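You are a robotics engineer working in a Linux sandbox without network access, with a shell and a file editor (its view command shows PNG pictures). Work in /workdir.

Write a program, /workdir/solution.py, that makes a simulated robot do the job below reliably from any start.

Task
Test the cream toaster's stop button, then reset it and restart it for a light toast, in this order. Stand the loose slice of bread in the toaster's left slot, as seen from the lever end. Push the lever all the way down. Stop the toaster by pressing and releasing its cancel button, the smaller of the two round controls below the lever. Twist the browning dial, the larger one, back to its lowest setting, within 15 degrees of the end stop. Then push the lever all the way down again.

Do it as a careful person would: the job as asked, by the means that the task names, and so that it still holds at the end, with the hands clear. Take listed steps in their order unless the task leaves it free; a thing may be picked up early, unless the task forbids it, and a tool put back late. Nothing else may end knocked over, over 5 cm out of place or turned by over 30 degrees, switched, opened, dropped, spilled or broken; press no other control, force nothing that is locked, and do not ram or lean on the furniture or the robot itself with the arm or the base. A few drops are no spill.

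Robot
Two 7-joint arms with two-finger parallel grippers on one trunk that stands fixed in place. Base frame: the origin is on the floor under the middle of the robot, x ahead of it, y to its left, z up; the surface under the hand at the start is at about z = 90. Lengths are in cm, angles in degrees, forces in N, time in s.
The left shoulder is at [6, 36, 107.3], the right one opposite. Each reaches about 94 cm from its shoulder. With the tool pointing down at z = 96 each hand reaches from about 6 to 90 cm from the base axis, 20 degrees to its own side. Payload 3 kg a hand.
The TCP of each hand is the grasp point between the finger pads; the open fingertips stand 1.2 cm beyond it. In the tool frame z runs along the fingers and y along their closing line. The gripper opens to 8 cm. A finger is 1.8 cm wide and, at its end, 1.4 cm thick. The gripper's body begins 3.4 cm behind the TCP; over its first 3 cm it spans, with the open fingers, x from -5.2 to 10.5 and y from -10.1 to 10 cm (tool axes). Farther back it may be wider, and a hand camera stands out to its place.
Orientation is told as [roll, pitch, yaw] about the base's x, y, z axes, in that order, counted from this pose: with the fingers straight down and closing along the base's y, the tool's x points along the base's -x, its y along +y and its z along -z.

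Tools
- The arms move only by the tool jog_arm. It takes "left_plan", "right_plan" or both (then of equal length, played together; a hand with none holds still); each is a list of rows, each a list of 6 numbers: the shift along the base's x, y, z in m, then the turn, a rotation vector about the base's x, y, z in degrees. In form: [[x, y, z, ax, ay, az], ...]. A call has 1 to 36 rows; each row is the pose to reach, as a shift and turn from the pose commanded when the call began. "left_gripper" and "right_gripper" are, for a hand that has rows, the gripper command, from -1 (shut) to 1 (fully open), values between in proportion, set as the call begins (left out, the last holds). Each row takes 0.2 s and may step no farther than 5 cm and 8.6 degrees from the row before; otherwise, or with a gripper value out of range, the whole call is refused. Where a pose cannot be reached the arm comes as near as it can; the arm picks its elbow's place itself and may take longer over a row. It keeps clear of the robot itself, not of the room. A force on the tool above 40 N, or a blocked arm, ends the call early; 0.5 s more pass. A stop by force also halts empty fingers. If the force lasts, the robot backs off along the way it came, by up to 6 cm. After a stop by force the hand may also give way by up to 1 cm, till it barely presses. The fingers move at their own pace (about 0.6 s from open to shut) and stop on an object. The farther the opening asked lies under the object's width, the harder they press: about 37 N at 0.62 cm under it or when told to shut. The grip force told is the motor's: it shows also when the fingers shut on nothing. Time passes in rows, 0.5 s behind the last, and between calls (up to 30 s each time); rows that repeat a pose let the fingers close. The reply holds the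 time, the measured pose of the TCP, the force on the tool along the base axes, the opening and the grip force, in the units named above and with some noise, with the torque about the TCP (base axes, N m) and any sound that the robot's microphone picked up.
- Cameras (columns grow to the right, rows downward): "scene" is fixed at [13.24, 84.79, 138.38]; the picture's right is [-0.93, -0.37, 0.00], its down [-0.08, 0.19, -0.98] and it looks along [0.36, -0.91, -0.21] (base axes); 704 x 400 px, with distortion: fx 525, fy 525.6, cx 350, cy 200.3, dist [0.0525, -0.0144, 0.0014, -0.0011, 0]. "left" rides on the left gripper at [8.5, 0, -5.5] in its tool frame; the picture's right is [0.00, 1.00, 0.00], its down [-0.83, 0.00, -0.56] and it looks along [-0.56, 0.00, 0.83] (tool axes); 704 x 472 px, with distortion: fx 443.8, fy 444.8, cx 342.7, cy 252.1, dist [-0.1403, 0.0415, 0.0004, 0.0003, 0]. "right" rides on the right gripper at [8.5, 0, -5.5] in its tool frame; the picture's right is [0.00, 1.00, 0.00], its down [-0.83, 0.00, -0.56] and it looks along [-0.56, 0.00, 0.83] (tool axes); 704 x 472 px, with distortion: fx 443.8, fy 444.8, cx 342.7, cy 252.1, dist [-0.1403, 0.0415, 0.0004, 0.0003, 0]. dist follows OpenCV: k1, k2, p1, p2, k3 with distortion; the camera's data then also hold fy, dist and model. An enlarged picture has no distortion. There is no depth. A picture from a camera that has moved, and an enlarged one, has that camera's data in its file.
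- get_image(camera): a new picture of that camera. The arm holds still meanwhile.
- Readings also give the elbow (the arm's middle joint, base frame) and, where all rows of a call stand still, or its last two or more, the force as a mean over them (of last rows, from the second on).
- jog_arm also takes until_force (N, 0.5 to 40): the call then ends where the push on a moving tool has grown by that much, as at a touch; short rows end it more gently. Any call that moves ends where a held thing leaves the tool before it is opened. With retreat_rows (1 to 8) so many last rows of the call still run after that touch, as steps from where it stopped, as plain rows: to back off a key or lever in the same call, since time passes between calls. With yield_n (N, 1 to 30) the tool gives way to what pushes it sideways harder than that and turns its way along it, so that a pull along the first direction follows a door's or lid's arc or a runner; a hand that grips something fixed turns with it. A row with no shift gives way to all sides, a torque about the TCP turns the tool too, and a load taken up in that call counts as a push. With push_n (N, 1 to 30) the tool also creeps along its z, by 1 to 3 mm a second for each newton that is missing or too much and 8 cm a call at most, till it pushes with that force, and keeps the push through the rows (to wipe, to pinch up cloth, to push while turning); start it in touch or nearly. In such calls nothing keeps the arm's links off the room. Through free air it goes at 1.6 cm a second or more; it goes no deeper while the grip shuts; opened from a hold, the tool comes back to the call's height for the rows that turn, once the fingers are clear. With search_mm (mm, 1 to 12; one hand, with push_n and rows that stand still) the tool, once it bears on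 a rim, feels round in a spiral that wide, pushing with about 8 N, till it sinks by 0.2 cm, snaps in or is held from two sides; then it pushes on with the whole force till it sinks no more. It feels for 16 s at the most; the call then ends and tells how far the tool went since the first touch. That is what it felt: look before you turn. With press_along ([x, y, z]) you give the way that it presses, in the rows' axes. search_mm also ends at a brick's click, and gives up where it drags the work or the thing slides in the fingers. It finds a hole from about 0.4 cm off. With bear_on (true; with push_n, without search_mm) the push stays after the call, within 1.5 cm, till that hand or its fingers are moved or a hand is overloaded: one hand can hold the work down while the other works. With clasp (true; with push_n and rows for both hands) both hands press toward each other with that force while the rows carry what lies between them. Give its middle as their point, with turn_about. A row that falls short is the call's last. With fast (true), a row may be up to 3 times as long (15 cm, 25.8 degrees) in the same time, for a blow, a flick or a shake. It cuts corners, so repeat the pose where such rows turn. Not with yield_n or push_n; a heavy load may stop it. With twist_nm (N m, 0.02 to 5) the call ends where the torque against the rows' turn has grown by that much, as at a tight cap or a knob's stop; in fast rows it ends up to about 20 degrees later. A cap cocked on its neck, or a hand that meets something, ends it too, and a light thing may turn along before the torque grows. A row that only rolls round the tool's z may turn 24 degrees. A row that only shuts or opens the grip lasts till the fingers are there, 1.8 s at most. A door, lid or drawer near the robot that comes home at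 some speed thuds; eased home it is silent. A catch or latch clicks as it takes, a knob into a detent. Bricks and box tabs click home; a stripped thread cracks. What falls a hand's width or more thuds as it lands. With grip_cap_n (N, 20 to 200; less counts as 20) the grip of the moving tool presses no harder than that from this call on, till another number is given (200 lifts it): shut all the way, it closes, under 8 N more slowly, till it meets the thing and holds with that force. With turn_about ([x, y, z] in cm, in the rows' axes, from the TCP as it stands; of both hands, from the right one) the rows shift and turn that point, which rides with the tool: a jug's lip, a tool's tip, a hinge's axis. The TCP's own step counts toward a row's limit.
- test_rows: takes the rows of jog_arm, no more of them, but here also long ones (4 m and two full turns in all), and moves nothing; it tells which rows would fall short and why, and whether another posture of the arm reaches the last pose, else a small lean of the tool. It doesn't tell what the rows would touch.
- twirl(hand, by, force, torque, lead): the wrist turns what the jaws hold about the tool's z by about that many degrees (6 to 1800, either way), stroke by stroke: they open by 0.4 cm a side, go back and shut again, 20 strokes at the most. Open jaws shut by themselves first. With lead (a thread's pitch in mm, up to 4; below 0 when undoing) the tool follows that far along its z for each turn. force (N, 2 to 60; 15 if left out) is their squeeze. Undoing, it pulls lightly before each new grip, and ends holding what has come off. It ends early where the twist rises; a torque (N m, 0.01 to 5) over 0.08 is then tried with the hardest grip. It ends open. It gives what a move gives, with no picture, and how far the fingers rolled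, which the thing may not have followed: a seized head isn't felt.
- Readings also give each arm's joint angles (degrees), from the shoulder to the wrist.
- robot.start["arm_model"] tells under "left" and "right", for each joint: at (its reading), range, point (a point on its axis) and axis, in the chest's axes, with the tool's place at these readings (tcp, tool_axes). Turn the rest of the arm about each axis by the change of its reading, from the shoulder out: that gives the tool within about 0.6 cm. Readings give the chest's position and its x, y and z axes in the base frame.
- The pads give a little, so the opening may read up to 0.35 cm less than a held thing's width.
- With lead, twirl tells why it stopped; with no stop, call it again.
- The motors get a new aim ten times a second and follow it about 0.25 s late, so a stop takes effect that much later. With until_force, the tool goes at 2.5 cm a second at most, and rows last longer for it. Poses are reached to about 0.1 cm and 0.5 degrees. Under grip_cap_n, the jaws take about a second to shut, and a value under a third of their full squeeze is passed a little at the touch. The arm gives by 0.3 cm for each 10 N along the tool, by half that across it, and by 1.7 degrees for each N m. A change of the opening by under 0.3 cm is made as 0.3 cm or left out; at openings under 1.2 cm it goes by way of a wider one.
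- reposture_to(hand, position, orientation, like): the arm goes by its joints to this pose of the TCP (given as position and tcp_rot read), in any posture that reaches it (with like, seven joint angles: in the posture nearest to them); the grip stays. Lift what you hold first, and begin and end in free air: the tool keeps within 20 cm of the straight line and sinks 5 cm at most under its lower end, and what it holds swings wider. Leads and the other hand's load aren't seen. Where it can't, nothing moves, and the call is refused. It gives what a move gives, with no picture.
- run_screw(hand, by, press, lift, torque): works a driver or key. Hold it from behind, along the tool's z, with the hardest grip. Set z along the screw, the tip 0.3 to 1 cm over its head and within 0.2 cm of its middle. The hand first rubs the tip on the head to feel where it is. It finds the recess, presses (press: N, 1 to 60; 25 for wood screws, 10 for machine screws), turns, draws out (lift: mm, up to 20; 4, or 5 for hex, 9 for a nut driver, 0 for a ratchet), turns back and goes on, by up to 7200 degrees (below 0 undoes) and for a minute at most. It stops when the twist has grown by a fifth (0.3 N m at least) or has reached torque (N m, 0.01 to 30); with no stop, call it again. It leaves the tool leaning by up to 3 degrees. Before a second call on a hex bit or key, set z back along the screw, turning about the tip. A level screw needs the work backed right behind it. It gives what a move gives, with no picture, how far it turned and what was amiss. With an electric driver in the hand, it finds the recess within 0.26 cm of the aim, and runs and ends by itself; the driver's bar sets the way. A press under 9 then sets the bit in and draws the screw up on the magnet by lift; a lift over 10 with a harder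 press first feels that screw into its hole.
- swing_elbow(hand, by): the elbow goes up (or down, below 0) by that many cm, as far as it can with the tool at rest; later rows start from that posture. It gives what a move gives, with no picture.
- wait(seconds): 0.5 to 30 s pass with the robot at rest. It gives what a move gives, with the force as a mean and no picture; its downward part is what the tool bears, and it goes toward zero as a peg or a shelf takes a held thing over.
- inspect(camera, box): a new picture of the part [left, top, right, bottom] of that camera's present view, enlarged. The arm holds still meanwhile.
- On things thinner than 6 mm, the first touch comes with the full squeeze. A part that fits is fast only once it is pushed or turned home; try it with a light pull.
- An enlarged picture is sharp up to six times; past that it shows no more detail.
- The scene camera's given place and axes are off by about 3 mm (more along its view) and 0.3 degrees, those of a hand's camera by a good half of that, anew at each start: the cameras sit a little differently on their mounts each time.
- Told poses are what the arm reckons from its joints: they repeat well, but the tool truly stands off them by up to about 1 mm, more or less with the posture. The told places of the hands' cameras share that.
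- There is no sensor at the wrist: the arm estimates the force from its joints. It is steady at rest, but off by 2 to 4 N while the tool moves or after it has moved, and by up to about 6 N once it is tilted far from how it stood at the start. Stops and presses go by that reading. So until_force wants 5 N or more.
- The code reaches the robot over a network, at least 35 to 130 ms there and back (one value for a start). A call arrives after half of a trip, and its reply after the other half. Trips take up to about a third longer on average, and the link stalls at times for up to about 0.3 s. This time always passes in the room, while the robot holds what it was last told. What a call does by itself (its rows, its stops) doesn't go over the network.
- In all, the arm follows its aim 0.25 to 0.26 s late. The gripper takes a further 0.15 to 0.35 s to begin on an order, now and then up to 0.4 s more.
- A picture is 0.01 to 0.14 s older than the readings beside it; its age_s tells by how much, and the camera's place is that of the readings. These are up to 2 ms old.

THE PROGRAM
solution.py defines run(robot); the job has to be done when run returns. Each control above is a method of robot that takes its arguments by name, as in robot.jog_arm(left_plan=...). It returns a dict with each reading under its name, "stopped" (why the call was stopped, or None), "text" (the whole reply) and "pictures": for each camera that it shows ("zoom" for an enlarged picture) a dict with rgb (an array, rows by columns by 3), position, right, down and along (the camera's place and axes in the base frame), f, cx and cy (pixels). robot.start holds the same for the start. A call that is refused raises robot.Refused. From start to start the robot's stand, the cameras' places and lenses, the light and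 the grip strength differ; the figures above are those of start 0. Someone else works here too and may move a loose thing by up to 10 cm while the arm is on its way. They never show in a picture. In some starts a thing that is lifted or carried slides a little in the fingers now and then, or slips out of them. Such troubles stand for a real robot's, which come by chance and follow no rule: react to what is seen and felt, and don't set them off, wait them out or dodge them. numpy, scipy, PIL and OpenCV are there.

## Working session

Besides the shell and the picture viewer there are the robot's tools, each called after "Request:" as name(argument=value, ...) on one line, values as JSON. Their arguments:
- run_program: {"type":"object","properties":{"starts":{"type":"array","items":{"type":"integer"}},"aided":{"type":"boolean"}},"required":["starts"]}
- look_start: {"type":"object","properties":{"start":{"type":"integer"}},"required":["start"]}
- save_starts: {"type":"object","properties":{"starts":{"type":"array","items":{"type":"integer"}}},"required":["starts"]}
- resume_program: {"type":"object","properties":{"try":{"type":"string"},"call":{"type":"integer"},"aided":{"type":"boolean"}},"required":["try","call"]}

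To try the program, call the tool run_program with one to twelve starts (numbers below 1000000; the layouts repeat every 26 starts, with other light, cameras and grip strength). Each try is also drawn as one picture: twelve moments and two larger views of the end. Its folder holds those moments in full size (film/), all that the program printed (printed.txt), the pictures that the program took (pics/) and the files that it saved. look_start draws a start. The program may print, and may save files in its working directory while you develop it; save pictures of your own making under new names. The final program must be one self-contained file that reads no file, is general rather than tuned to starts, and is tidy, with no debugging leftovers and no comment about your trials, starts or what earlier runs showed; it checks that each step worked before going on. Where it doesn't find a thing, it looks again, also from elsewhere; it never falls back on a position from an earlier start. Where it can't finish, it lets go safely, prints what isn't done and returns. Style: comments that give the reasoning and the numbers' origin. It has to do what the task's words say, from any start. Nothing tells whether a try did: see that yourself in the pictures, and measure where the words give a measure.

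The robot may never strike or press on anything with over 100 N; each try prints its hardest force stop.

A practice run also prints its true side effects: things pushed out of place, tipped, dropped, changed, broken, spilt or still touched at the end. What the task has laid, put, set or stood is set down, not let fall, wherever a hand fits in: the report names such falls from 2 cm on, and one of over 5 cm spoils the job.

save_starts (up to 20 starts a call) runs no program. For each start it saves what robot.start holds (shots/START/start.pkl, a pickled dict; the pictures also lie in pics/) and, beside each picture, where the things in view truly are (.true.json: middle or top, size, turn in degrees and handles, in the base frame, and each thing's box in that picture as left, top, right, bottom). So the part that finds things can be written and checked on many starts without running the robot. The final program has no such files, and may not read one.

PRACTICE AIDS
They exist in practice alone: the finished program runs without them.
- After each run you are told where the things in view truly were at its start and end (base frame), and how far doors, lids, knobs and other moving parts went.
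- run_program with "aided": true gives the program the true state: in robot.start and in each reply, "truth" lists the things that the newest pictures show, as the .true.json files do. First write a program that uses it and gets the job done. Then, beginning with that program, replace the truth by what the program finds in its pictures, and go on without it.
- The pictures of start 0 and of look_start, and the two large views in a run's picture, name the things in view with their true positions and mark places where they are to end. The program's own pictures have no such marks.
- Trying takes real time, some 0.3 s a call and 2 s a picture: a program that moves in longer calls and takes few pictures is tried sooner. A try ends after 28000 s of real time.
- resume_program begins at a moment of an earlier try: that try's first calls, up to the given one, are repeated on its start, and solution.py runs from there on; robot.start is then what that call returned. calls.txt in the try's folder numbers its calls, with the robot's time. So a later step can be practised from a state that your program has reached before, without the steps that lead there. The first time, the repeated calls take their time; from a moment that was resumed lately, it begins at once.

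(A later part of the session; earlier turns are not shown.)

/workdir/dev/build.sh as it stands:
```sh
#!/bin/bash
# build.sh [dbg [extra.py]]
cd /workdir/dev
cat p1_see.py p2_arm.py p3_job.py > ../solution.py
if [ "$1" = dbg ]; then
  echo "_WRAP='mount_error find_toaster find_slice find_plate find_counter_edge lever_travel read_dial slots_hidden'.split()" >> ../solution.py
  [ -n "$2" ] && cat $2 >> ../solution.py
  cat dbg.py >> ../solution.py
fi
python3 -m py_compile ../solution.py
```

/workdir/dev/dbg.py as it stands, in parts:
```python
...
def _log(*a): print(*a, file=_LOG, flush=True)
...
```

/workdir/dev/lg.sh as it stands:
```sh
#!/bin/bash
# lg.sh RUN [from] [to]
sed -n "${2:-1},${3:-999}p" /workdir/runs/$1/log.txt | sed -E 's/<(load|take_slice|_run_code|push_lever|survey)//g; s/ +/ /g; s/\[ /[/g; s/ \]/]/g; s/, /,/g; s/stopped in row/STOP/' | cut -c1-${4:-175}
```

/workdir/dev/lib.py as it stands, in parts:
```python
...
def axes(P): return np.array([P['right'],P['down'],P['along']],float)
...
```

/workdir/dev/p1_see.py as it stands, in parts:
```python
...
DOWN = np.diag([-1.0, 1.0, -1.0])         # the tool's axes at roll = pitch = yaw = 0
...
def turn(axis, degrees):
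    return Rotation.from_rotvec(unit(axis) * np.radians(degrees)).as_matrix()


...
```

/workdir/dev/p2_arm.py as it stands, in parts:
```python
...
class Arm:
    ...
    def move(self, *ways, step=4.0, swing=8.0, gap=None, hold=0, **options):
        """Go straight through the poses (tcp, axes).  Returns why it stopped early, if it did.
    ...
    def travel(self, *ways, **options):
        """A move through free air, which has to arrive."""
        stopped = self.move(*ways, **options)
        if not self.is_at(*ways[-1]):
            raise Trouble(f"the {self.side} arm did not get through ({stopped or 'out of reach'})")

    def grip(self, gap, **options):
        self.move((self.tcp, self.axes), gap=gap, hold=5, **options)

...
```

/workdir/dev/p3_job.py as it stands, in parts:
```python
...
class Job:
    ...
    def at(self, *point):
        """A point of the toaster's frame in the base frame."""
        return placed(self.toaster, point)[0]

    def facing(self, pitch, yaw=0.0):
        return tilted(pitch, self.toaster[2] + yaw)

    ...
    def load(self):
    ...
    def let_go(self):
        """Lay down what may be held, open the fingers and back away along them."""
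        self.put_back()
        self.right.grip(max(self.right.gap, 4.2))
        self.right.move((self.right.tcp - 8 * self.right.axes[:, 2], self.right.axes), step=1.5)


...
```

Request:
run_program(starts=[101,111,17,18,19,20], aided=true)

```text
start 101: the program ran to its end; ended at 141 s after 76 calls; force stops 0; side effects: none; picture: runs/017_start101/film.png
truly, at the start (base frame, cm): slice of bread middle [57.9, -35.0, 91.7]; toaster lever middle [83.1, -10.0, 102.6], slid to -0.0 (shut 0.0, open 7.6); toaster cancel button middle [72.5, -7.0, 93.8], slid to -0.0 (shut 0.0, open 0.2); toaster browning dial middle [72.2, -13.0, 93.8], turned to 100.0 degrees (shut 0.0, open 250.0); pie plate middle [58.0, -35.0, 91.2], turned -90.0 degrees; kernel cup middle [56.4, 15.2, 93.0], turned -120.0 degrees
truly, at the end (base frame, cm): slice of bread middle [83.7, -6.9, 99.3]; toaster lever middle [83.1, -10.0, 95.1], slid to 7.54 (shut 0.0, open 7.6); toaster cancel button middle [72.5, -7.0, 93.8], slid to -0.0 (shut 0.0, open 0.2); toaster browning dial middle [72.2, -13.0, 93.8], turned to 0.0 degrees (shut 0.0, open 250.0); toaster middle [86.2, -10.0, 99.5], turned -90.0 degrees; pie plate middle [58.0, -35.0, 91.2], turned -90.0 degrees; pan cupboard drawer middle [64.4, -15.2, 74.7], slid to 0.0 (shut 0.0, open 37.4)
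truly, parts that move: toaster lever slides from 0 (shut) to 76 (open) mm: -0 at the start, -0 to 75.5 on the way, 75.4 at the end; toaster cancel button slides from 0 (shut) to 2 (open) mm: -0 at the start, -0 to 1.4 on the way, -0 at the end; toaster browning dial turns from 0 (shut) to 250 (open) degrees: 100 at the start, -0 to 100 on the way, 0 at the end; popper hood turns from 0 (shut) to 105 (open) degrees: -0 at the start, -0 to -0 on the way, -0 at the end; pan cupboard drawer slides from 0 (shut) to 374 (open) mm: 0 at the start, 0 to 0 on the way, 0 at the end
Done.

start 111: the program ran to its end; ended at 137 s after 76 calls; force stops 0; side effects: none; picture: runs/017_start111/film.png
truly, at the start (base frame, cm): slice of bread middle [57.9, -30.0, 91.7]; toaster lever middle [83.1, -5.0, 102.6], slid to -0.0 (shut 0.0, open 7.6); toaster cancel button middle [72.5, -2.0, 93.8], slid to -0.0 (shut 0.0, open 0.2); toaster browning dial middle [72.2, -8.0, 93.8], turned to 100.0 degrees (shut 0.0, open 250.0); pie plate middle [58.0, -30.0, 91.2], turned -90.0 degrees; kernel cup middle [56.4, 20.2, 93.0], turned -120.0 degrees
truly, at the end (base frame, cm): slice of bread middle [83.8, -1.9, 99.4]; toaster lever middle [83.1, -5.0, 95.1], slid to 7.54 (shut 0.0, open 7.6); toaster cancel button middle [72.5, -2.0, 93.8], slid to -0.0 (shut 0.0, open 0.2); toaster browning dial middle [72.2, -8.0, 93.8], turned to 0.0 degrees (shut 0.0, open 250.0); toaster middle [86.2, -5.0, 99.5], turned -90.0 degrees; pie plate middle [58.0, -30.0, 91.2], turned -90.0 degrees; kernel cup middle [56.4, 20.2, 93.0], turned -120.0 degrees; popper hood middle [89.6, 45.0, 117.5], turned to -0.0 degrees (shut 0.0, open 105.0); pan cupboard drawer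 middle [64.4, -10.2, 74.7], slid to 0.0 (shut 0.0, open 37.4)
truly, parts that move: toaster lever slides from 0 (shut) to 76 (open) mm: -0 at the start, -0 to 75.5 on the way, 75.4 at the end; toaster cancel button slides from 0 (shut) to 2 (open) mm: -0 at the start, -0 to 1.3 on the way, -0 at the end; toaster browning dial turns from 0 (shut) to 250 (open) degrees: 100 at the start, -0 to 100 on the way, 0 at the end; popper hood turns from 0 (shut) to 105 (open) degrees: -0 at the start, -0 to -0 on the way, -0 at the end; pan cupboard drawer slides from 0 (shut) to 374 (open) mm: 0 at the start, 0 to 0 on the way, 0 at the end
Done.

start 17: the program ran to its end; ended at 134 s after 76 calls; force stops 0; side effects: none; picture: runs/017_start17/film.png
truly, at the start (base frame, cm): slice of bread middle [57.9, -35.1, 91.7]; toaster lever middle [83.1, -10.0, 102.6], slid to -0.0 (shut 0.0, open 7.6); toaster cancel button middle [72.5, -7.0, 93.8], slid to -0.0 (shut 0.0, open 0.2); toaster browning dial middle [72.2, -13.0, 93.8], turned to 100.0 degrees (shut 0.0, open 250.0); pie plate middle [58.0, -35.0, 91.2], turned -90.0 degrees; kernel cup middle [56.4, 15.2, 93.0], turned -120.0 degrees
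truly, at the end (base frame, cm): slice of bread middle [83.8, -6.9, 99.3]; toaster lever middle [83.1, -10.0, 95.1], slid to 7.54 (shut 0.0, open 7.6); toaster cancel button middle [72.5, -7.0, 93.8], slid to -0.0 (shut 0.0, open 0.2); toaster browning dial middle [72.2, -13.0, 93.8], turned to 0.0 degrees (shut 0.0, open 250.0); toaster middle [86.2, -10.0, 99.5], turned -90.0 degrees; pie plate middle [58.0, -35.0, 91.2], turned -90.0 degrees; kernel cup middle [56.4, 15.2, 93.0], turned -120.0 degrees; popper hood middle [89.6, 40.0, 117.5], turned to -0.0 degrees (shut 0.0, open 105.0); pan cupboard drawer middle [64.4, -15.2, 74.7], slid to 0.0 (shut 0.0, open 37.4)
truly, parts that move: toaster lever slides from 0 (shut) to 76 (open) mm: -0 at the start, -0 to 75.5 on the way, 75.4 at the end; toaster cancel button slides from 0 (shut) to 2 (open) mm: -0 at the start, -0 to 1.4 on the way, -0 at the end; toaster browning dial turns from 0 (shut) to 250 (open) degrees: 100 at the start, -0 to 100 on the way, 0 at the end; popper hood turns from 0 (shut) to 105 (open) degrees: -0 at the start, -0 to -0 on the way, -0 at the end; pan cupboard drawer slides from 0 (shut) to 374 (open) mm: 0 at the start, 0 to 0 on the way, 0 at the end; popper switch slides from 0 (shut) to 2 (open) mm: -0 at the start, -0 to -0 on the way, -0 at the end
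Done.

start 18: the program ran to its end; ended at 135 s after 76 calls; force stops 0; side effects: none; picture: runs/017_start18/film.png
truly, at the start (base frame, cm): slice of bread middle [57.9, -30.1, 91.7]; toaster lever middle [83.1, -5.0, 102.6], slid to -0.0 (shut 0.0, open 7.6); toaster cancel button middle [72.5, -2.0, 93.8], slid to -0.0 (shut 0.0, open 0.2); toaster browning dial middle [72.2, -8.0, 93.8], turned to 100.0 degrees (shut 0.0, open 250.0); pie plate middle [58.0, -30.0, 91.2], turned -90.0 degrees; kernel cup middle [56.4, 20.2, 93.0], turned -120.0 degrees
truly, at the end (base frame, cm): slice of bread middle [84.0, -1.9, 99.3]; toaster lever middle [83.1, -5.0, 95.1], slid to 7.54 (shut 0.0, open 7.6); toaster cancel button middle [72.5, -2.0, 93.8], slid to -0.0 (shut 0.0, open 0.2); toaster browning dial middle [72.2, -8.0, 93.8], turned to 0.0 degrees (shut 0.0, open 250.0); toaster middle [86.2, -5.0, 99.5], turned -90.0 degrees; pie plate middle [58.0, -30.0, 91.2], turned -90.0 degrees
truly, parts that move: toaster lever slides from 0 (shut) to 76 (open) mm: -0 at the start, -0 to 75.5 on the way, 75.4 at the end; toaster cancel button slides from 0 (shut) to 2 (open) mm: -0 at the start, -0 to 1.8 on the way, -0 at the end; toaster browning dial turns from 0 (shut) to 250 (open) degrees: 100 at the start, -0 to 100 on the way, 0 at the end; popper hood turns from 0 (shut) to 105 (open) degrees: -0 at the start, -0 to -0 on the way, -0 at the end; pan cupboard drawer slides from 0 (shut) to 374 (open) mm: 0 at the start, 0 to 0 on the way, 0 at the end
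Done.

start 19: the program ran to its end; ended at 138 s after 76 calls; force stops 0; side effects: none; picture: runs/017_start19/film.png
truly, at the start (base frame, cm): slice of bread middle [57.9, -35.0, 91.7]; toaster lever middle [83.1, -10.0, 102.6], slid to -0.0 (shut 0.0, open 7.6); toaster cancel button middle [72.5, -7.0, 93.8], slid to -0.0 (shut 0.0, open 0.2); toaster browning dial middle [72.2, -13.0, 93.8], turned to 100.0 degrees (shut 0.0, open 250.0); kernel cup middle [56.4, 15.2, 93.0], turned -120.0 degrees; popper hood middle [89.6, 40.0, 117.5], turned to -0.0 degrees (shut 0.0, open 105.0); pie plate middle [58.0, -35.0, 91.2], turned -90.0 degrees; popcorn bowl middle [68.0, 40.0, 95.0], turned -90.0 degrees; popper switch middle [84.8, 34.3, 95.0], slid to -0.0 (shut 0.0, open 0.2)
truly, at the end (base frame, cm): slice of bread middle [84.0, -6.9, 99.3]; toaster lever middle [83.1, -10.0, 95.1], slid to 7.54 (shut 0.0, open 7.6); toaster cancel button middle [72.5, -7.0, 93.8], slid to -0.0 (shut 0.0, open 0.2); toaster browning dial middle [72.2, -13.0, 93.8], turned to 0.0 degrees (shut 0.0, open 250.0); toaster middle [86.2, -10.0, 99.5], turned -90.0 degrees; pie plate middle [58.0, -35.0, 91.2], turned -90.0 degrees; kernel cup middle [56.4, 15.2, 93.0], turned -120.0 degrees; popper hood middle [89.6, 40.0, 117.5], turned to -0.0 degrees (shut 0.0, open 105.0)
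truly, parts that move: toaster lever slides from 0 (shut) to 76 (open) mm: -0 at the start, -0 to 75.5 on the way, 75.4 at the end; toaster cancel button slides from 0 (shut) to 2 (open) mm: -0 at the start, -0 to 1.1 on the way, -0 at the end; toaster browning dial turns from 0 (shut) to 250 (open) degrees: 100 at the start, -0 to 100 on the way, 0 at the end; popper hood turns from 0 (shut) to 105 (open) degrees: -0 at the start, -0 to -0 on the way, -0 at the end; popper switch slides from 0 (shut) to 2 (open) mm: -0 at the start, -0 to -0 on the way, -0 at the end; pan cupboard drawer slides from 0 (shut) to 374 (open) mm: 0 at the start, 0 to 0 on the way, 0 at the end
Done.

start 20: the program ran to its end; ended at 137 s after 76 calls; force stops 0; side effects: none; picture: runs/017_start20/film.png
truly, at the start (base frame, cm): slice of bread middle [57.9, -35.1, 91.7]; toaster lever middle [83.1, -10.0, 102.6], slid to -0.0 (shut 0.0, open 7.6); toaster cancel button middle [72.5, -7.0, 93.8], slid to -0.0 (shut 0.0, open 0.2); toaster browning dial middle [72.2, -13.0, 93.8], turned to 100.0 degrees (shut 0.0, open 250.0); kernel cup middle [56.4, 15.2, 93.0], turned -120.0 degrees; pie plate middle [58.0, -35.0, 91.2], turned -90.0 degrees; toaster middle [86.2, -10.0, 99.5], turned -90.0 degrees
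truly, at the end (base frame, cm): slice of bread middle [83.9, -6.9, 99.3]; toaster lever middle [83.1, -10.0, 95.1], slid to 7.54 (shut 0.0, open 7.6); toaster cancel button middle [72.5, -7.0, 93.8], slid to -0.0 (shut 0.0, open 0.2); toaster browning dial middle [72.2, -13.0, 93.8], turned to 0.5 degrees (shut 0.0, open 250.0); toaster middle [86.2, -10.0, 99.5], turned -90.0 degrees; pie plate middle [58.0, -35.0, 91.2], turned -90.0 degrees; kernel cup middle [56.4, 15.2, 93.0], turned -120.0 degrees; popper hood middle [89.6, 40.0, 117.5], turned to -0.0 degrees (shut 0.0, open 105.0)
truly, parts that move: toaster lever slides from 0 (shut) to 76 (open) mm: -0 at the start, -0 to 75.5 on the way, 75.4 at the end; toaster cancel button slides from 0 (shut) to 2 (open) mm: -0 at the start, -0 to 1.8 on the way, -0 at the end; toaster browning dial turns from 0 (shut) to 250 (open) degrees: 100 at the start, 0.5 to 100 on the way, 0.5 at the end; popper hood turns from 0 (shut) to 105 (open) degrees: -0 at the start, -0 to -0 on the way, -0 at the end
Done.
```

```bash
cd /workdir/dev; cp p1_see.py p1_v3.py; cp p3_job.py p3_v3.py; ./lg.sh 017_start101 1 200 150
```

```text
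 mount_error [-0.29 -0.01 0.3]
 mount_error [-0.23 0.12 -0.01]
 find_toaster [72.81 -10.16 0.05]
t=3.3 watch_toaster l p=[68.41 8.4 129.27] e=0.13 r=[0.0,-34.2,-68.6] F=[1.7,-0.9,-0.8] g=7.99/0.1 q=[19,10,-1,82,28,67,-57] 
 PIC 1 get_image left ([57.9,-35.0,91.7],92.9)
 find_toaster [72.6 -9.92 -0.17]
 find_slice q=0.64 mid=[58.25 -34.84 90.32] n=[-0.02 -0.04 1.] x=[1. 0.01 0.02] det=1
t=7.2 look_down r p=[59.4 -34.83 112.75] e=0.07 r=[-0.2,12.2,-0.3] F=[-0.8,-0.9,-1.3] g=7.99/0.1 q=[1,3,1,104,0,85,2] 
 PIC 2 get_image right ([57.9,-35.0,91.7],92.9)
 find_slice q=0.74 mid=[58.12 -35.03 91.24] n=[0.01 0.01 1.] x=[1. 0.01 -0.01] det=1
 find_plate [57.99 -35.01 90.]
t=11.9 push_slice<take_from_plate<take_sl r p=[58.01 -29.35 98.28] e=0.07 r=[0.0,-14.3,91.2] F=[0.5,0.5,0.8] g=0.0/21.4 q=[2,2,2,130,19,48,-100] 
 PIC 3 get_image right ([57.9,-35.0,91.7],92.9)
 shift_in 0.38
t=14.9 push_slice<take_from_plate<take_sl r p=[57.99 -29.31 93.23] e=0.05 r=[-0.1,-14.0,90.8] F=[0.2,0.0,0.6] g=0.0/21.9 q=[2,8,3,132,21,41,-102] 
t=18.2 push_slice<take_from_plate<take_sl r p=[58.19 -35.42 92.49] e=0.08 r=[0.2,-0.1,90.8] F=[0.4,0.1,-0.1] g=0.0/21.8 q=[3,8,-2,132,1,40,-91] 
t=19.5 push_slice<take_from_plate<take_sl r p=[58.16 -34.78 94.44] e=0.08 r=[0.1,-0.1,90.8] F=[-1.6,-0.6,0.3] g=0.0/22.3 q=[3,6,-2,132,0,43,-90] 
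t=23.3 look_down r p=[59.38 -40.64 112.81] e=0.02 r=[0.0,12.2,-0.2] F=[-0.5,1.0,-1.3] g=7.99/0.0 q=[-1,4,-4,104,-1,85,-4] 
 PIC 4 get_image right ([57.5,-41.0,92.6],94.1)
 find_slice q=0.68 mid=[57.66 -40.99 92.39] n=[-0.05 0.21 0.98] x=[0.99 -0.11 0.07] det=1
 find_plate [57.99 -34.92 90.]
t=27.3 scoop_slice<take_from_plate<take_s r p=[57.07 -46.74 102.92] e=0.01 r=[42.0,0.1,-41.9] F=[-1.1,-1.0,2.4] g=5.59/0.0 q=[-7,-5,-13,137,56,47,-18]
 PIC 5 get_image right ([57.5,-41.0,92.6],94.1)
 shift_in 0.17
t=31.9 scoop_slice<take_from_plate<take_s r p=[57.12 -46.73 94.] e=0.09 r=[42.1,-0.3,-42.1] F=[0.1,-1.5,3.2] g=5.59/0.2 q=[-7,5,-12,138,70,42,-33] 
t=34.4 scoop_slice<take_from_plate<take_s r p=[57.47 -43.19 95.7] e=0.05 r=[42.0,-0.3,-42.1] F=[-0.9,-1.0,1.1] g=5.59/0.2 q=[-4,2,-10,139,70,39,-29] 
t=35.6 scoop_slice<take_from_plate<take_s r p=[57.29 -43.38 95.36] e=0.08 r=[41.8,0.4,-42.1] F=[-0.3,-1.0,2.3] g=3.0/0.2 q=[-4,2,-10,139,69,40,-29] 
t=39.0 grip<scoop_slice<take_from_plate<t r p=[57.2 -43.45 95.36] e=0.11 r=[41.8,0.4,-42.1] F=[0.4,-1.0,2.3] g=0.73/0.2 q=[-5,2,-10,139,69,40,-29] 
t=43.7 scoop_slice<take_from_plate<take_s r p=[57.73 -39.45 107.37] e=0.05 r=[0.0,-34.7,-7.0] F=[-1.5,0.1,-0.1] g=0.73/0.3 q=[-17,-16,14,149,6,12,0] 
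t=45.3 scoop_slice<take_from_plate<take_s r p=[57.67 -39.55 118.03] e=0.08 r=[0.1,-35.3,-7.0] F=[-0.6,0.0,-0.2] g=0.73/0.0 q=[-16,-25,11,140,6,29,-1] 
 PIC 6 get_image left ([58.2,-39.7,113.3],118.8)
 find_toaster [72.6 -10.03 -0.04]
t=49.6 measure_held<insert_slice r p=[64.59 -11.96 121.96] e=0.07 r=[-0.2,-44.0,45.1] F=[-0.3,-0.7,1.3] g=0.73/0.2 q=[16,-6,5,118,34,31,-48] 
 PIC 7 inspect left ([65.3,-11.5,117.3],122.5)
t=52.6 measure_held<insert_slice r p=[64.65 -12.05 122.] e=0.06 r=[0.0,-44.4,-0.2] F=[-1.2,0.7,2.2] g=0.73/0.0 q=[-1,-7,24,119,-29,29,45] 
 PIC 8 inspect left ([65.5,-12.1,117.3],122.6)
 find_slice q=0.61 mid=[2.64 -0.21 3.93] n=[0.06 0.99 -0.09] x=[-0.72 0.11 0.69] det=1
t=56.7 insert_slice r p=[83.31 -6.98 120.27] e=0.06 r=[0.2,-43.4,-6.3] F=[-1.3,0.5,0.0] g=0.73/0.5 q=[9,34,21,67,-44,48,50] 
 PIC 9 get_image left ([84.1,-7.1,115.5],120.8)
 find_toaster [72.62 -10.03 -0.14]
 shift_in 0.23
t=61.4 insert_slice r p=[84.27 -7.18 112.49] e=0.10 r=[0.0,-37.2,-6.3] F=[-1.8,0.4,-0.3] g=0.73/0.1 q=[9,39,21,67,-41,48,49] 
t=63.7 grip<insert_slice r p=[84.24 -7.1 112.52] e=0.09 r=[0.0,-37.2,-6.3] F=[-2.0,0.4,0.2] g=3.54/0.1 q=[9,39,21,67,-41,48,49] 
t=66.1 insert_slice r p=[74.71 -7.26 117.96] e=0.10 r=[0.0,-43.9,-0.4] F=[-1.3,-0.3,0.8] g=3.51/0.0 q=[2,16,25,96,-44,34,53] 
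 PIC 10 get_image left ([83.7,-6.6,107.0],112.6)
 find_toaster [72.58 -10. -0.19]
 slots_hidden [13.0,0.0]
t=68.3 read_lever r p=[61.55 -9.98 115.1] e=0.04 r=[0.3,-22.6,0.2] F=[-0.4,0.8,1.5] g=7.99/0.0 q=[-3,-2,30,115,-12,47,34] 
 PIC 11 get_image left ([83.7,-6.6,107.0],112.6)
 find_toaster [72.59 -10.05 -0.06]
 PIC 12 get_image right ([83.7,-6.6,107.0],112.6)
 lever_travel 0.10
 slots_hidden [13.0,0.0]
t=71.0 push_lever r p=[70.62 -10.07 109.35] e=0.07 r=[0.3,-54.6,-0.7] F=[-2.1,0.1,1.4] g=0.0/26.8 q=[-1,13,22,112,-85,20,93] 
t=74.1 push_lever r p=[70.66 -10.12 100.52] e=0.09 r=[-0.4,-54.9,0.8] F=[-1.3,1.0,2.1] g=0.0/26.9 q=[2,21,20,111,-106,22,113] 
t=76.3 push_lever r p=[70.67 -10.02 100.27] e=0.97 r=[-0.2,-55.3,0.1] F=[-1.6,0.7,4.2] g=0.0/26.9 q=[2,21,20,111,-107,22,114] STOP 8 (right hand): the
t=78.1 push_lever r p=[64.6 -10.15 103.22] e=0.11 r=[0.2,-54.6,-0.2] F=[-1.9,0.8,2.1] g=0.0/26.2 q=[2,9,21,123,-102,21,114] 
t=79.8 read_lever r p=[61.55 -10.09 115.06] e=0.03 r=[0.0,-22.0,0.3] F=[-0.8,-0.9,-0.9] g=7.99/0.1 q=[1,-2,26,115,-12,48,33] 
 PIC 13 get_image left ([83.7,-6.7,99.4],105.1)
 find_toaster [72.64 -10.13 0.17]
 PIC 14 get_image right ([83.7,-6.7,99.4],105.1)
 lever_travel 7.20
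 slots_hidden [2.25,0.5]
t=82.8 cancel r p=[69.57 -4.77 94.13] e=0.09 r=[0.1,-45.3,-0.5] F=[-1.5,0.7,1.4] g=2.97/0.0 q=[13,28,13,107,-88,22,102] 
t=86.2 cancel r p=[71.01 -4.76 94.06] e=0.51 r=[0.2,-45.1,-0.3] F=[-3.7,-0.2,1.4] g=2.97/0.0 q=[12,30,13,105,-86,22,99] STOP 13 (right hand): the forc
t=87.9 cancel r p=[64.9 -4.97 95.16] e=0.17 r=[0.0,-44.9,0.0] F=[-1.0,-0.2,1.6] g=2.97/0.0 q=[14,21,14,116,-90,22,106] 
t=89.8 read_lever<cancel r p=[61.67 -10.06 115.03] e=0.08 r=[-0.3,-22.0,0.3] F=[0.2,-0.6,0.3] g=7.99/0.2 q=[2,-1,25,114,-13,48,34] 
 PIC 15 get_image left ([83.6,-6.9,106.9],112.4)
 find_toaster [72.6 -10.03 -0.09]
 PIC 16 get_image right ([83.6,-6.9,106.9],112.4)
 lever_travel 0.10
t=92.5 reset_dial r p=[66.02 -12.98 94.04] e=0.09 r=[0.6,-42.0,-0.6] F=[-0.8,0.5,1.5] g=4.21/0.1 q=[10,20,7,120,-91,13,103] 
 PIC 17 get_image right ([83.6,-6.9,106.9],112.4)
 read_dial ([71.27 -13.04 93.87],101)
t=94.3 reset_dial r p=[69.06 -13.13 94.06] e=0.03 r=[22.3,-40.1,-14.6] F=[-2.3,-0.4,2.0] g=4.21/0.1 q=[-18,30,34,112,-110,8,118] 
t=95.8 reset_dial r p=[71.02 -13.14 94.09] e=0.03 r=[22.7,-39.7,-14.8] F=[-2.2,-0.4,1.7] g=4.21/0.0 q=[-20,34,36,109,-105,9,111] 
t=98.7 grip<reset_dial r p=[71.02 -13.14 94.09] e=0.00 r=[22.7,-39.7,-14.8] F=[-2.3,-0.2,1.6] g=2.3/20.1 q=[-20,34,36,109,-105,9,111] 
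t=100.9 reset_dial r p=[70.98 -12.92 94.09] e=0.07 r=[-22.7,-39.7,14.9] F=[-3.6,2.2,1.0] g=2.3/20.4 q=[-8,30,33,110,-89,39,83] 
t=103.2 grip<reset_dial r p=[70.98 -12.92 94.09] e=0.00 r=[-22.7,-39.7,14.4] F=[-1.6,-0.4,0.5] g=4.21/0.1 q=[-8,30,33,110,-89,39,83] 
t=105.0 reset_dial r p=[70.69 -13.14 94.05] e=0.05 r=[22.7,-39.9,-14.7] F=[-1.1,-1.3,1.9] g=4.21/0.1 q=[-20,34,36,109,-106,8,113] 
t=105.8 reset_dial r p=[71.02 -13.12 94.15] e=0.07 r=[22.6,-39.8,-15.1] F=[-1.3,-1.0,1.2] g=4.21/0.1 q=[-20,34,36,109,-105,9,112] 
t=108.5 grip<reset_dial r p=[71.01 -13.13 94.15] e=0.01 r=[22.5,-39.9,-15.1] F=[-1.4,-1.2,1.2] g=2.32/20.7 q=[-20,34,36,109,-105,9,112] 
t=110.8 reset_dial r p=[70.97 -12.91 94.14] e=0.10 r=[-22.8,-39.4,15.0] F=[-4.9,0.7,4.2] g=2.32/19.6 q=[-8,29,33,110,-88,39,82] heard: click
t=113.5 grip<reset_dial r p=[70.97 -12.91 94.14] e=0.00 r=[-22.9,-39.3,15.1] F=[-1.4,0.1,1.2] g=4.21/0.1 q=[-8,29,33,110,-88,39,82] 
t=115.5 reset_dial r p=[70.74 -13.19 93.96] e=0.16 r=[23.3,-39.6,-15.6] F=[-1.5,0.4,1.8] g=4.21/0.0 q=[-18,33,34,109,-106,7,114] 
t=116.3 reset_dial r p=[71.06 -13.07 94.09] e=0.05 r=[22.7,-39.9,-15.2] F=[-1.1,-0.4,1.7] g=4.21/0.1 q=[-18,33,33,108,-105,8,113] 
t=119.2 grip<reset_dial r p=[71.06 -13.1 94.08] e=0.03 r=[22.7,-39.9,-14.7] F=[-1.1,0.1,1.6] g=2.32/19.4 q=[-18,33,33,108,-105,7,112] 
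t=121.4 reset_dial r p=[71.01 -12.9 94.08] e=0.08 r=[-22.3,-39.7,14.6] F=[-1.5,2.6,0.2] g=2.32/20.6 q=[-6,29,31,110,-88,38,83] heard: click
t=123.5 grip<reset_dial r p=[71.05 -12.99 94.09] e=0.10 r=[-22.9,-39.7,15.0] F=[-0.7,0.0,0.4] g=4.21/0.1 q=[-6,29,31,110,-88,38,83] 
t=125.3 reset_dial r p=[70.55 -13.1 94.09] e=0.12 r=[22.6,-39.8,-15.2] F=[-1.6,-1.2,1.4] g=4.21/0.1 q=[-19,33,35,109,-106,8,113] 
t=126.8 reset_dial r p=[66.07 -13.06 94.12] e=0.04 r=[0.3,-41.9,-0.2] F=[-1.1,0.6,1.0] g=4.21/0.1 q=[-14,23,34,120,-96,21,101] 
 PIC 18 get_image right ([83.6,-6.8,106.9],112.4)
 read_dial ([71.27 -13.02 93.86],0)
t=128.8 read_lever r p=[61.68 -10.05 115.07] e=0.09 r=[0.0,-22.1,0.1] F=[-0.4,-1.6,0.2] g=7.99/0.1 q=[-26,-2,53,114,-11,47,33] 
 PIC 19 get_image left ([83.6,-6.8,106.9],112.4)
 find_toaster [72.63 -10.05 -0.06]
 PIC 20 get_image right ([83.6,-6.8,106.9],112.4)
 lever_travel -0.00
 slots_hidden [12.75,0.0]
t=131.7 push_lever r p=[70.67 -9.92 109.28] e=0.07 r=[-0.2,-54.9,-0.3] F=[-2.5,0.8,1.2] g=0.0/23.6 q=[-21,17,46,112,-91,26,94] 
t=134.7 push_lever r p=[70.69 -10.02 100.6] e=0.03 r=[-0.2,-54.9,0.1] F=[-1.1,-1.1,2.2] g=0.0/24.3 q=[-17,25,42,112,-108,29,109] 
t=136.9 push_lever r p=[70.73 -9.96 100.29] e=0.99 r=[-0.2,-55.4,0.2] F=[-2.6,0.0,5.0] g=0.0/24.1 q=[-17,26,42,112,-110,29,110] STOP 7 (right hand): t
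t=138.7 push_lever r p=[64.58 -10.07 103.2] e=0.16 r=[0.4,-54.9,-0.6] F=[-2.0,-0.5,1.0] g=0.0/24.0 q=[-19,12,44,123,-104,25,113] 
t=140.4 read_lever r p=[61.55 -9.92 115.08] e=0.06 r=[0.0,-22.1,0.0] F=[-1.3,-0.1,-0.1] g=7.97/0.0 q=[-24,-2,50,114,-11,47,33] 
 PIC 21 get_image left ([83.7,-6.9,99.3],104.9)
 find_toaster [72.61 -9.98 -0.24]
 PIC 22 get_image right ([83.7,-6.9,99.3],104.9)
 lever_travel 7.20
 slots_hidden [2.75,0.25]
```

```bash
cd /workdir/runs; for r in 017_*; do echo $r; grep -E "slots_hidden|shift_in|lever_travel" $r/log.txt | sed -E 's/ +/ /g' | tr '\n' ';' | sed 's/slots_hidden/SH/g; s/shift_in/si/g; s/lever_travel/LT/g'; echo; done
```

```text
017_start101
 si 0.38; si 0.17; si 0.23; SH [13.0, 0.0]; LT 0.10; SH [13.0, 0.0]; LT 7.20; SH [2.25, 0.5]; LT 0.10; LT -0.00; SH [12.75, 0.0]; LT 7.20; SH [2.75, 0.25];
017_start111
 si 0.43; si 0.16; si 0.33; SH [13.0, 0.0]; LT 0.20; SH [12.75, 0.25]; LT 7.30; SH [1.25, 0.5]; LT 0.20; LT 0.20; SH [12.75, 0.0]; LT 7.30; SH [2.0, 1.25];
017_start17
 si 0.47; si 0.14; si 0.33; SH [12.75, 0.0]; LT 0.20; SH [12.75, 0.0]; LT 7.50; SH [1.75, 1.0]; LT 0.30; LT 0.20; SH [13.0, 0.0]; LT 7.40; SH [2.25, 0.75];
017_start18
 si 0.34; si 0.21; si 0.41; SH [13.0, 0.0]; LT 0.20; SH [13.0, 0.0]; LT 7.30; SH [0.0, 0.0]; LT 0.20; LT 0.20; SH [12.75, 0.0]; LT 7.40; SH [3.25, 0.0];
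017_start19
 si 0.38; si 0.15; si 0.28; SH [13.25, 0.0]; LT 0.20; SH [13.0, 0.0]; LT 7.40; SH [1.75, 0.0]; LT 0.20; LT 0.20; SH [12.75, 0.0]; LT 7.40; SH [2.5, 0.0];
017_start20
 si 0.38; si 0.20; si 0.38; SH [13.0, 0.0]; LT 0.10; SH [13.0, 0.0]; LT 7.30; SH [2.0, 0.75]; LT 0.10; LT 0.10; SH [12.75, 0.0]; LT 7.30; SH [2.25, 0.75];
```

View /workdir/runs/017_start101/film.png

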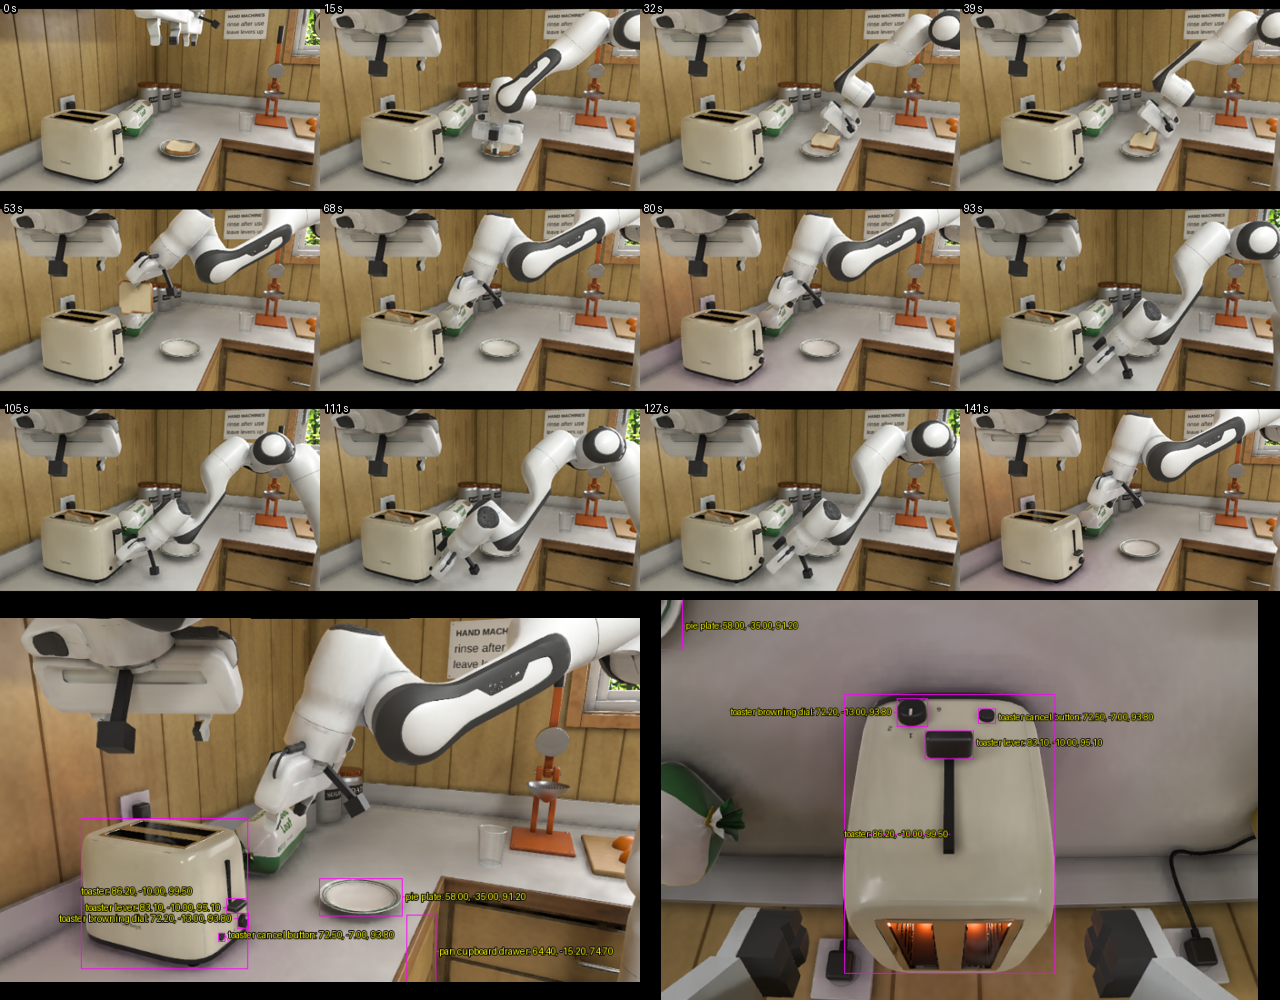

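```bash
cd /workdir/dev; cat > x1.py <<'EOF'

# ---- practice scenarios (dev only)
def _scenario(job, key):
    R = job.right
    def drop(*p, yaw=0, pitch=44):
        R.travel((job.at(*p), job.facing(pitch, yaw)), step=2.5, swing=5)
        R.grip(3.5)
    def lay(dx, dy, yaw=0):
        # the slice hangs below; tip it over low above the counter
        spot = job.plate + (dx, dy, 0)
        ax = turn(Z, yaw - 35) @ turn(X, 42) @ DOWN
        R.travel((spot + (0, -4.5, 20), ax), step=2.5, swing=5)
        R.travel((spot + (0, -4.5, 8), ax), step=2.5, swing=5)
        R.grip(5.6)
        R.move((R.tcp - 4 * R.axes[:, 2] + (0, -3, 0), R.axes), step=1.5)
        R.move((R.tcp + 12 * Z, R.axes))
    global DIP
    table = {47.15: (0.4, lambda: drop(-8, -2, 32)),
             45.3: (0.3, lambda: drop(-11, -14, 30, yaw=15)),
             59.02: (0.4, lambda: R.grip(3.5)),
             55.64: (0.4, lambda: (drop(-8, -2, 32), drop(4, -1, 31))),
             46.52: (0.5, lambda: drop(-8, -2, 32, yaw=45)),
             47.73: (0.3, lambda: lay(0, -14)),
             52.91: (0.2, lambda: lay(0, 14, 20)),
             53.91: (0.4, lambda: drop(-13, -20, 29)),
             47.84: (0.3, lambda: lay(11, 0)),
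             52.63: (0.4, lambda: lay(0, 9)),
             61.48: (0.3, lambda: lay(-5, -7, 30)),
             46.51: (0.5, lambda: drop(-10, -8, 31, yaw=30))}
    k = min(table, key=lambda v: abs(v - key))
    DIP = table[k][0]
    _log('SCENARIO', k, DIP)
    table[k][1]()
    _log('SCENARIO END')

def run(robot):
    job = Job(robot)
    ins = job.insert_slice
    first = [True]
    def once():
        if first:
            first.pop()
            _scenario(job, robot.start['left_position'][0])
        ins()
    job.insert_slice = once
    try:
        job.load()
        print('loaded')
    except (Trouble, robot.Refused) as e:
        print('Stopped', e)
        job.let_go()
EOF
./build.sh dbg x1.py && echo ok
```

```text
ok
```

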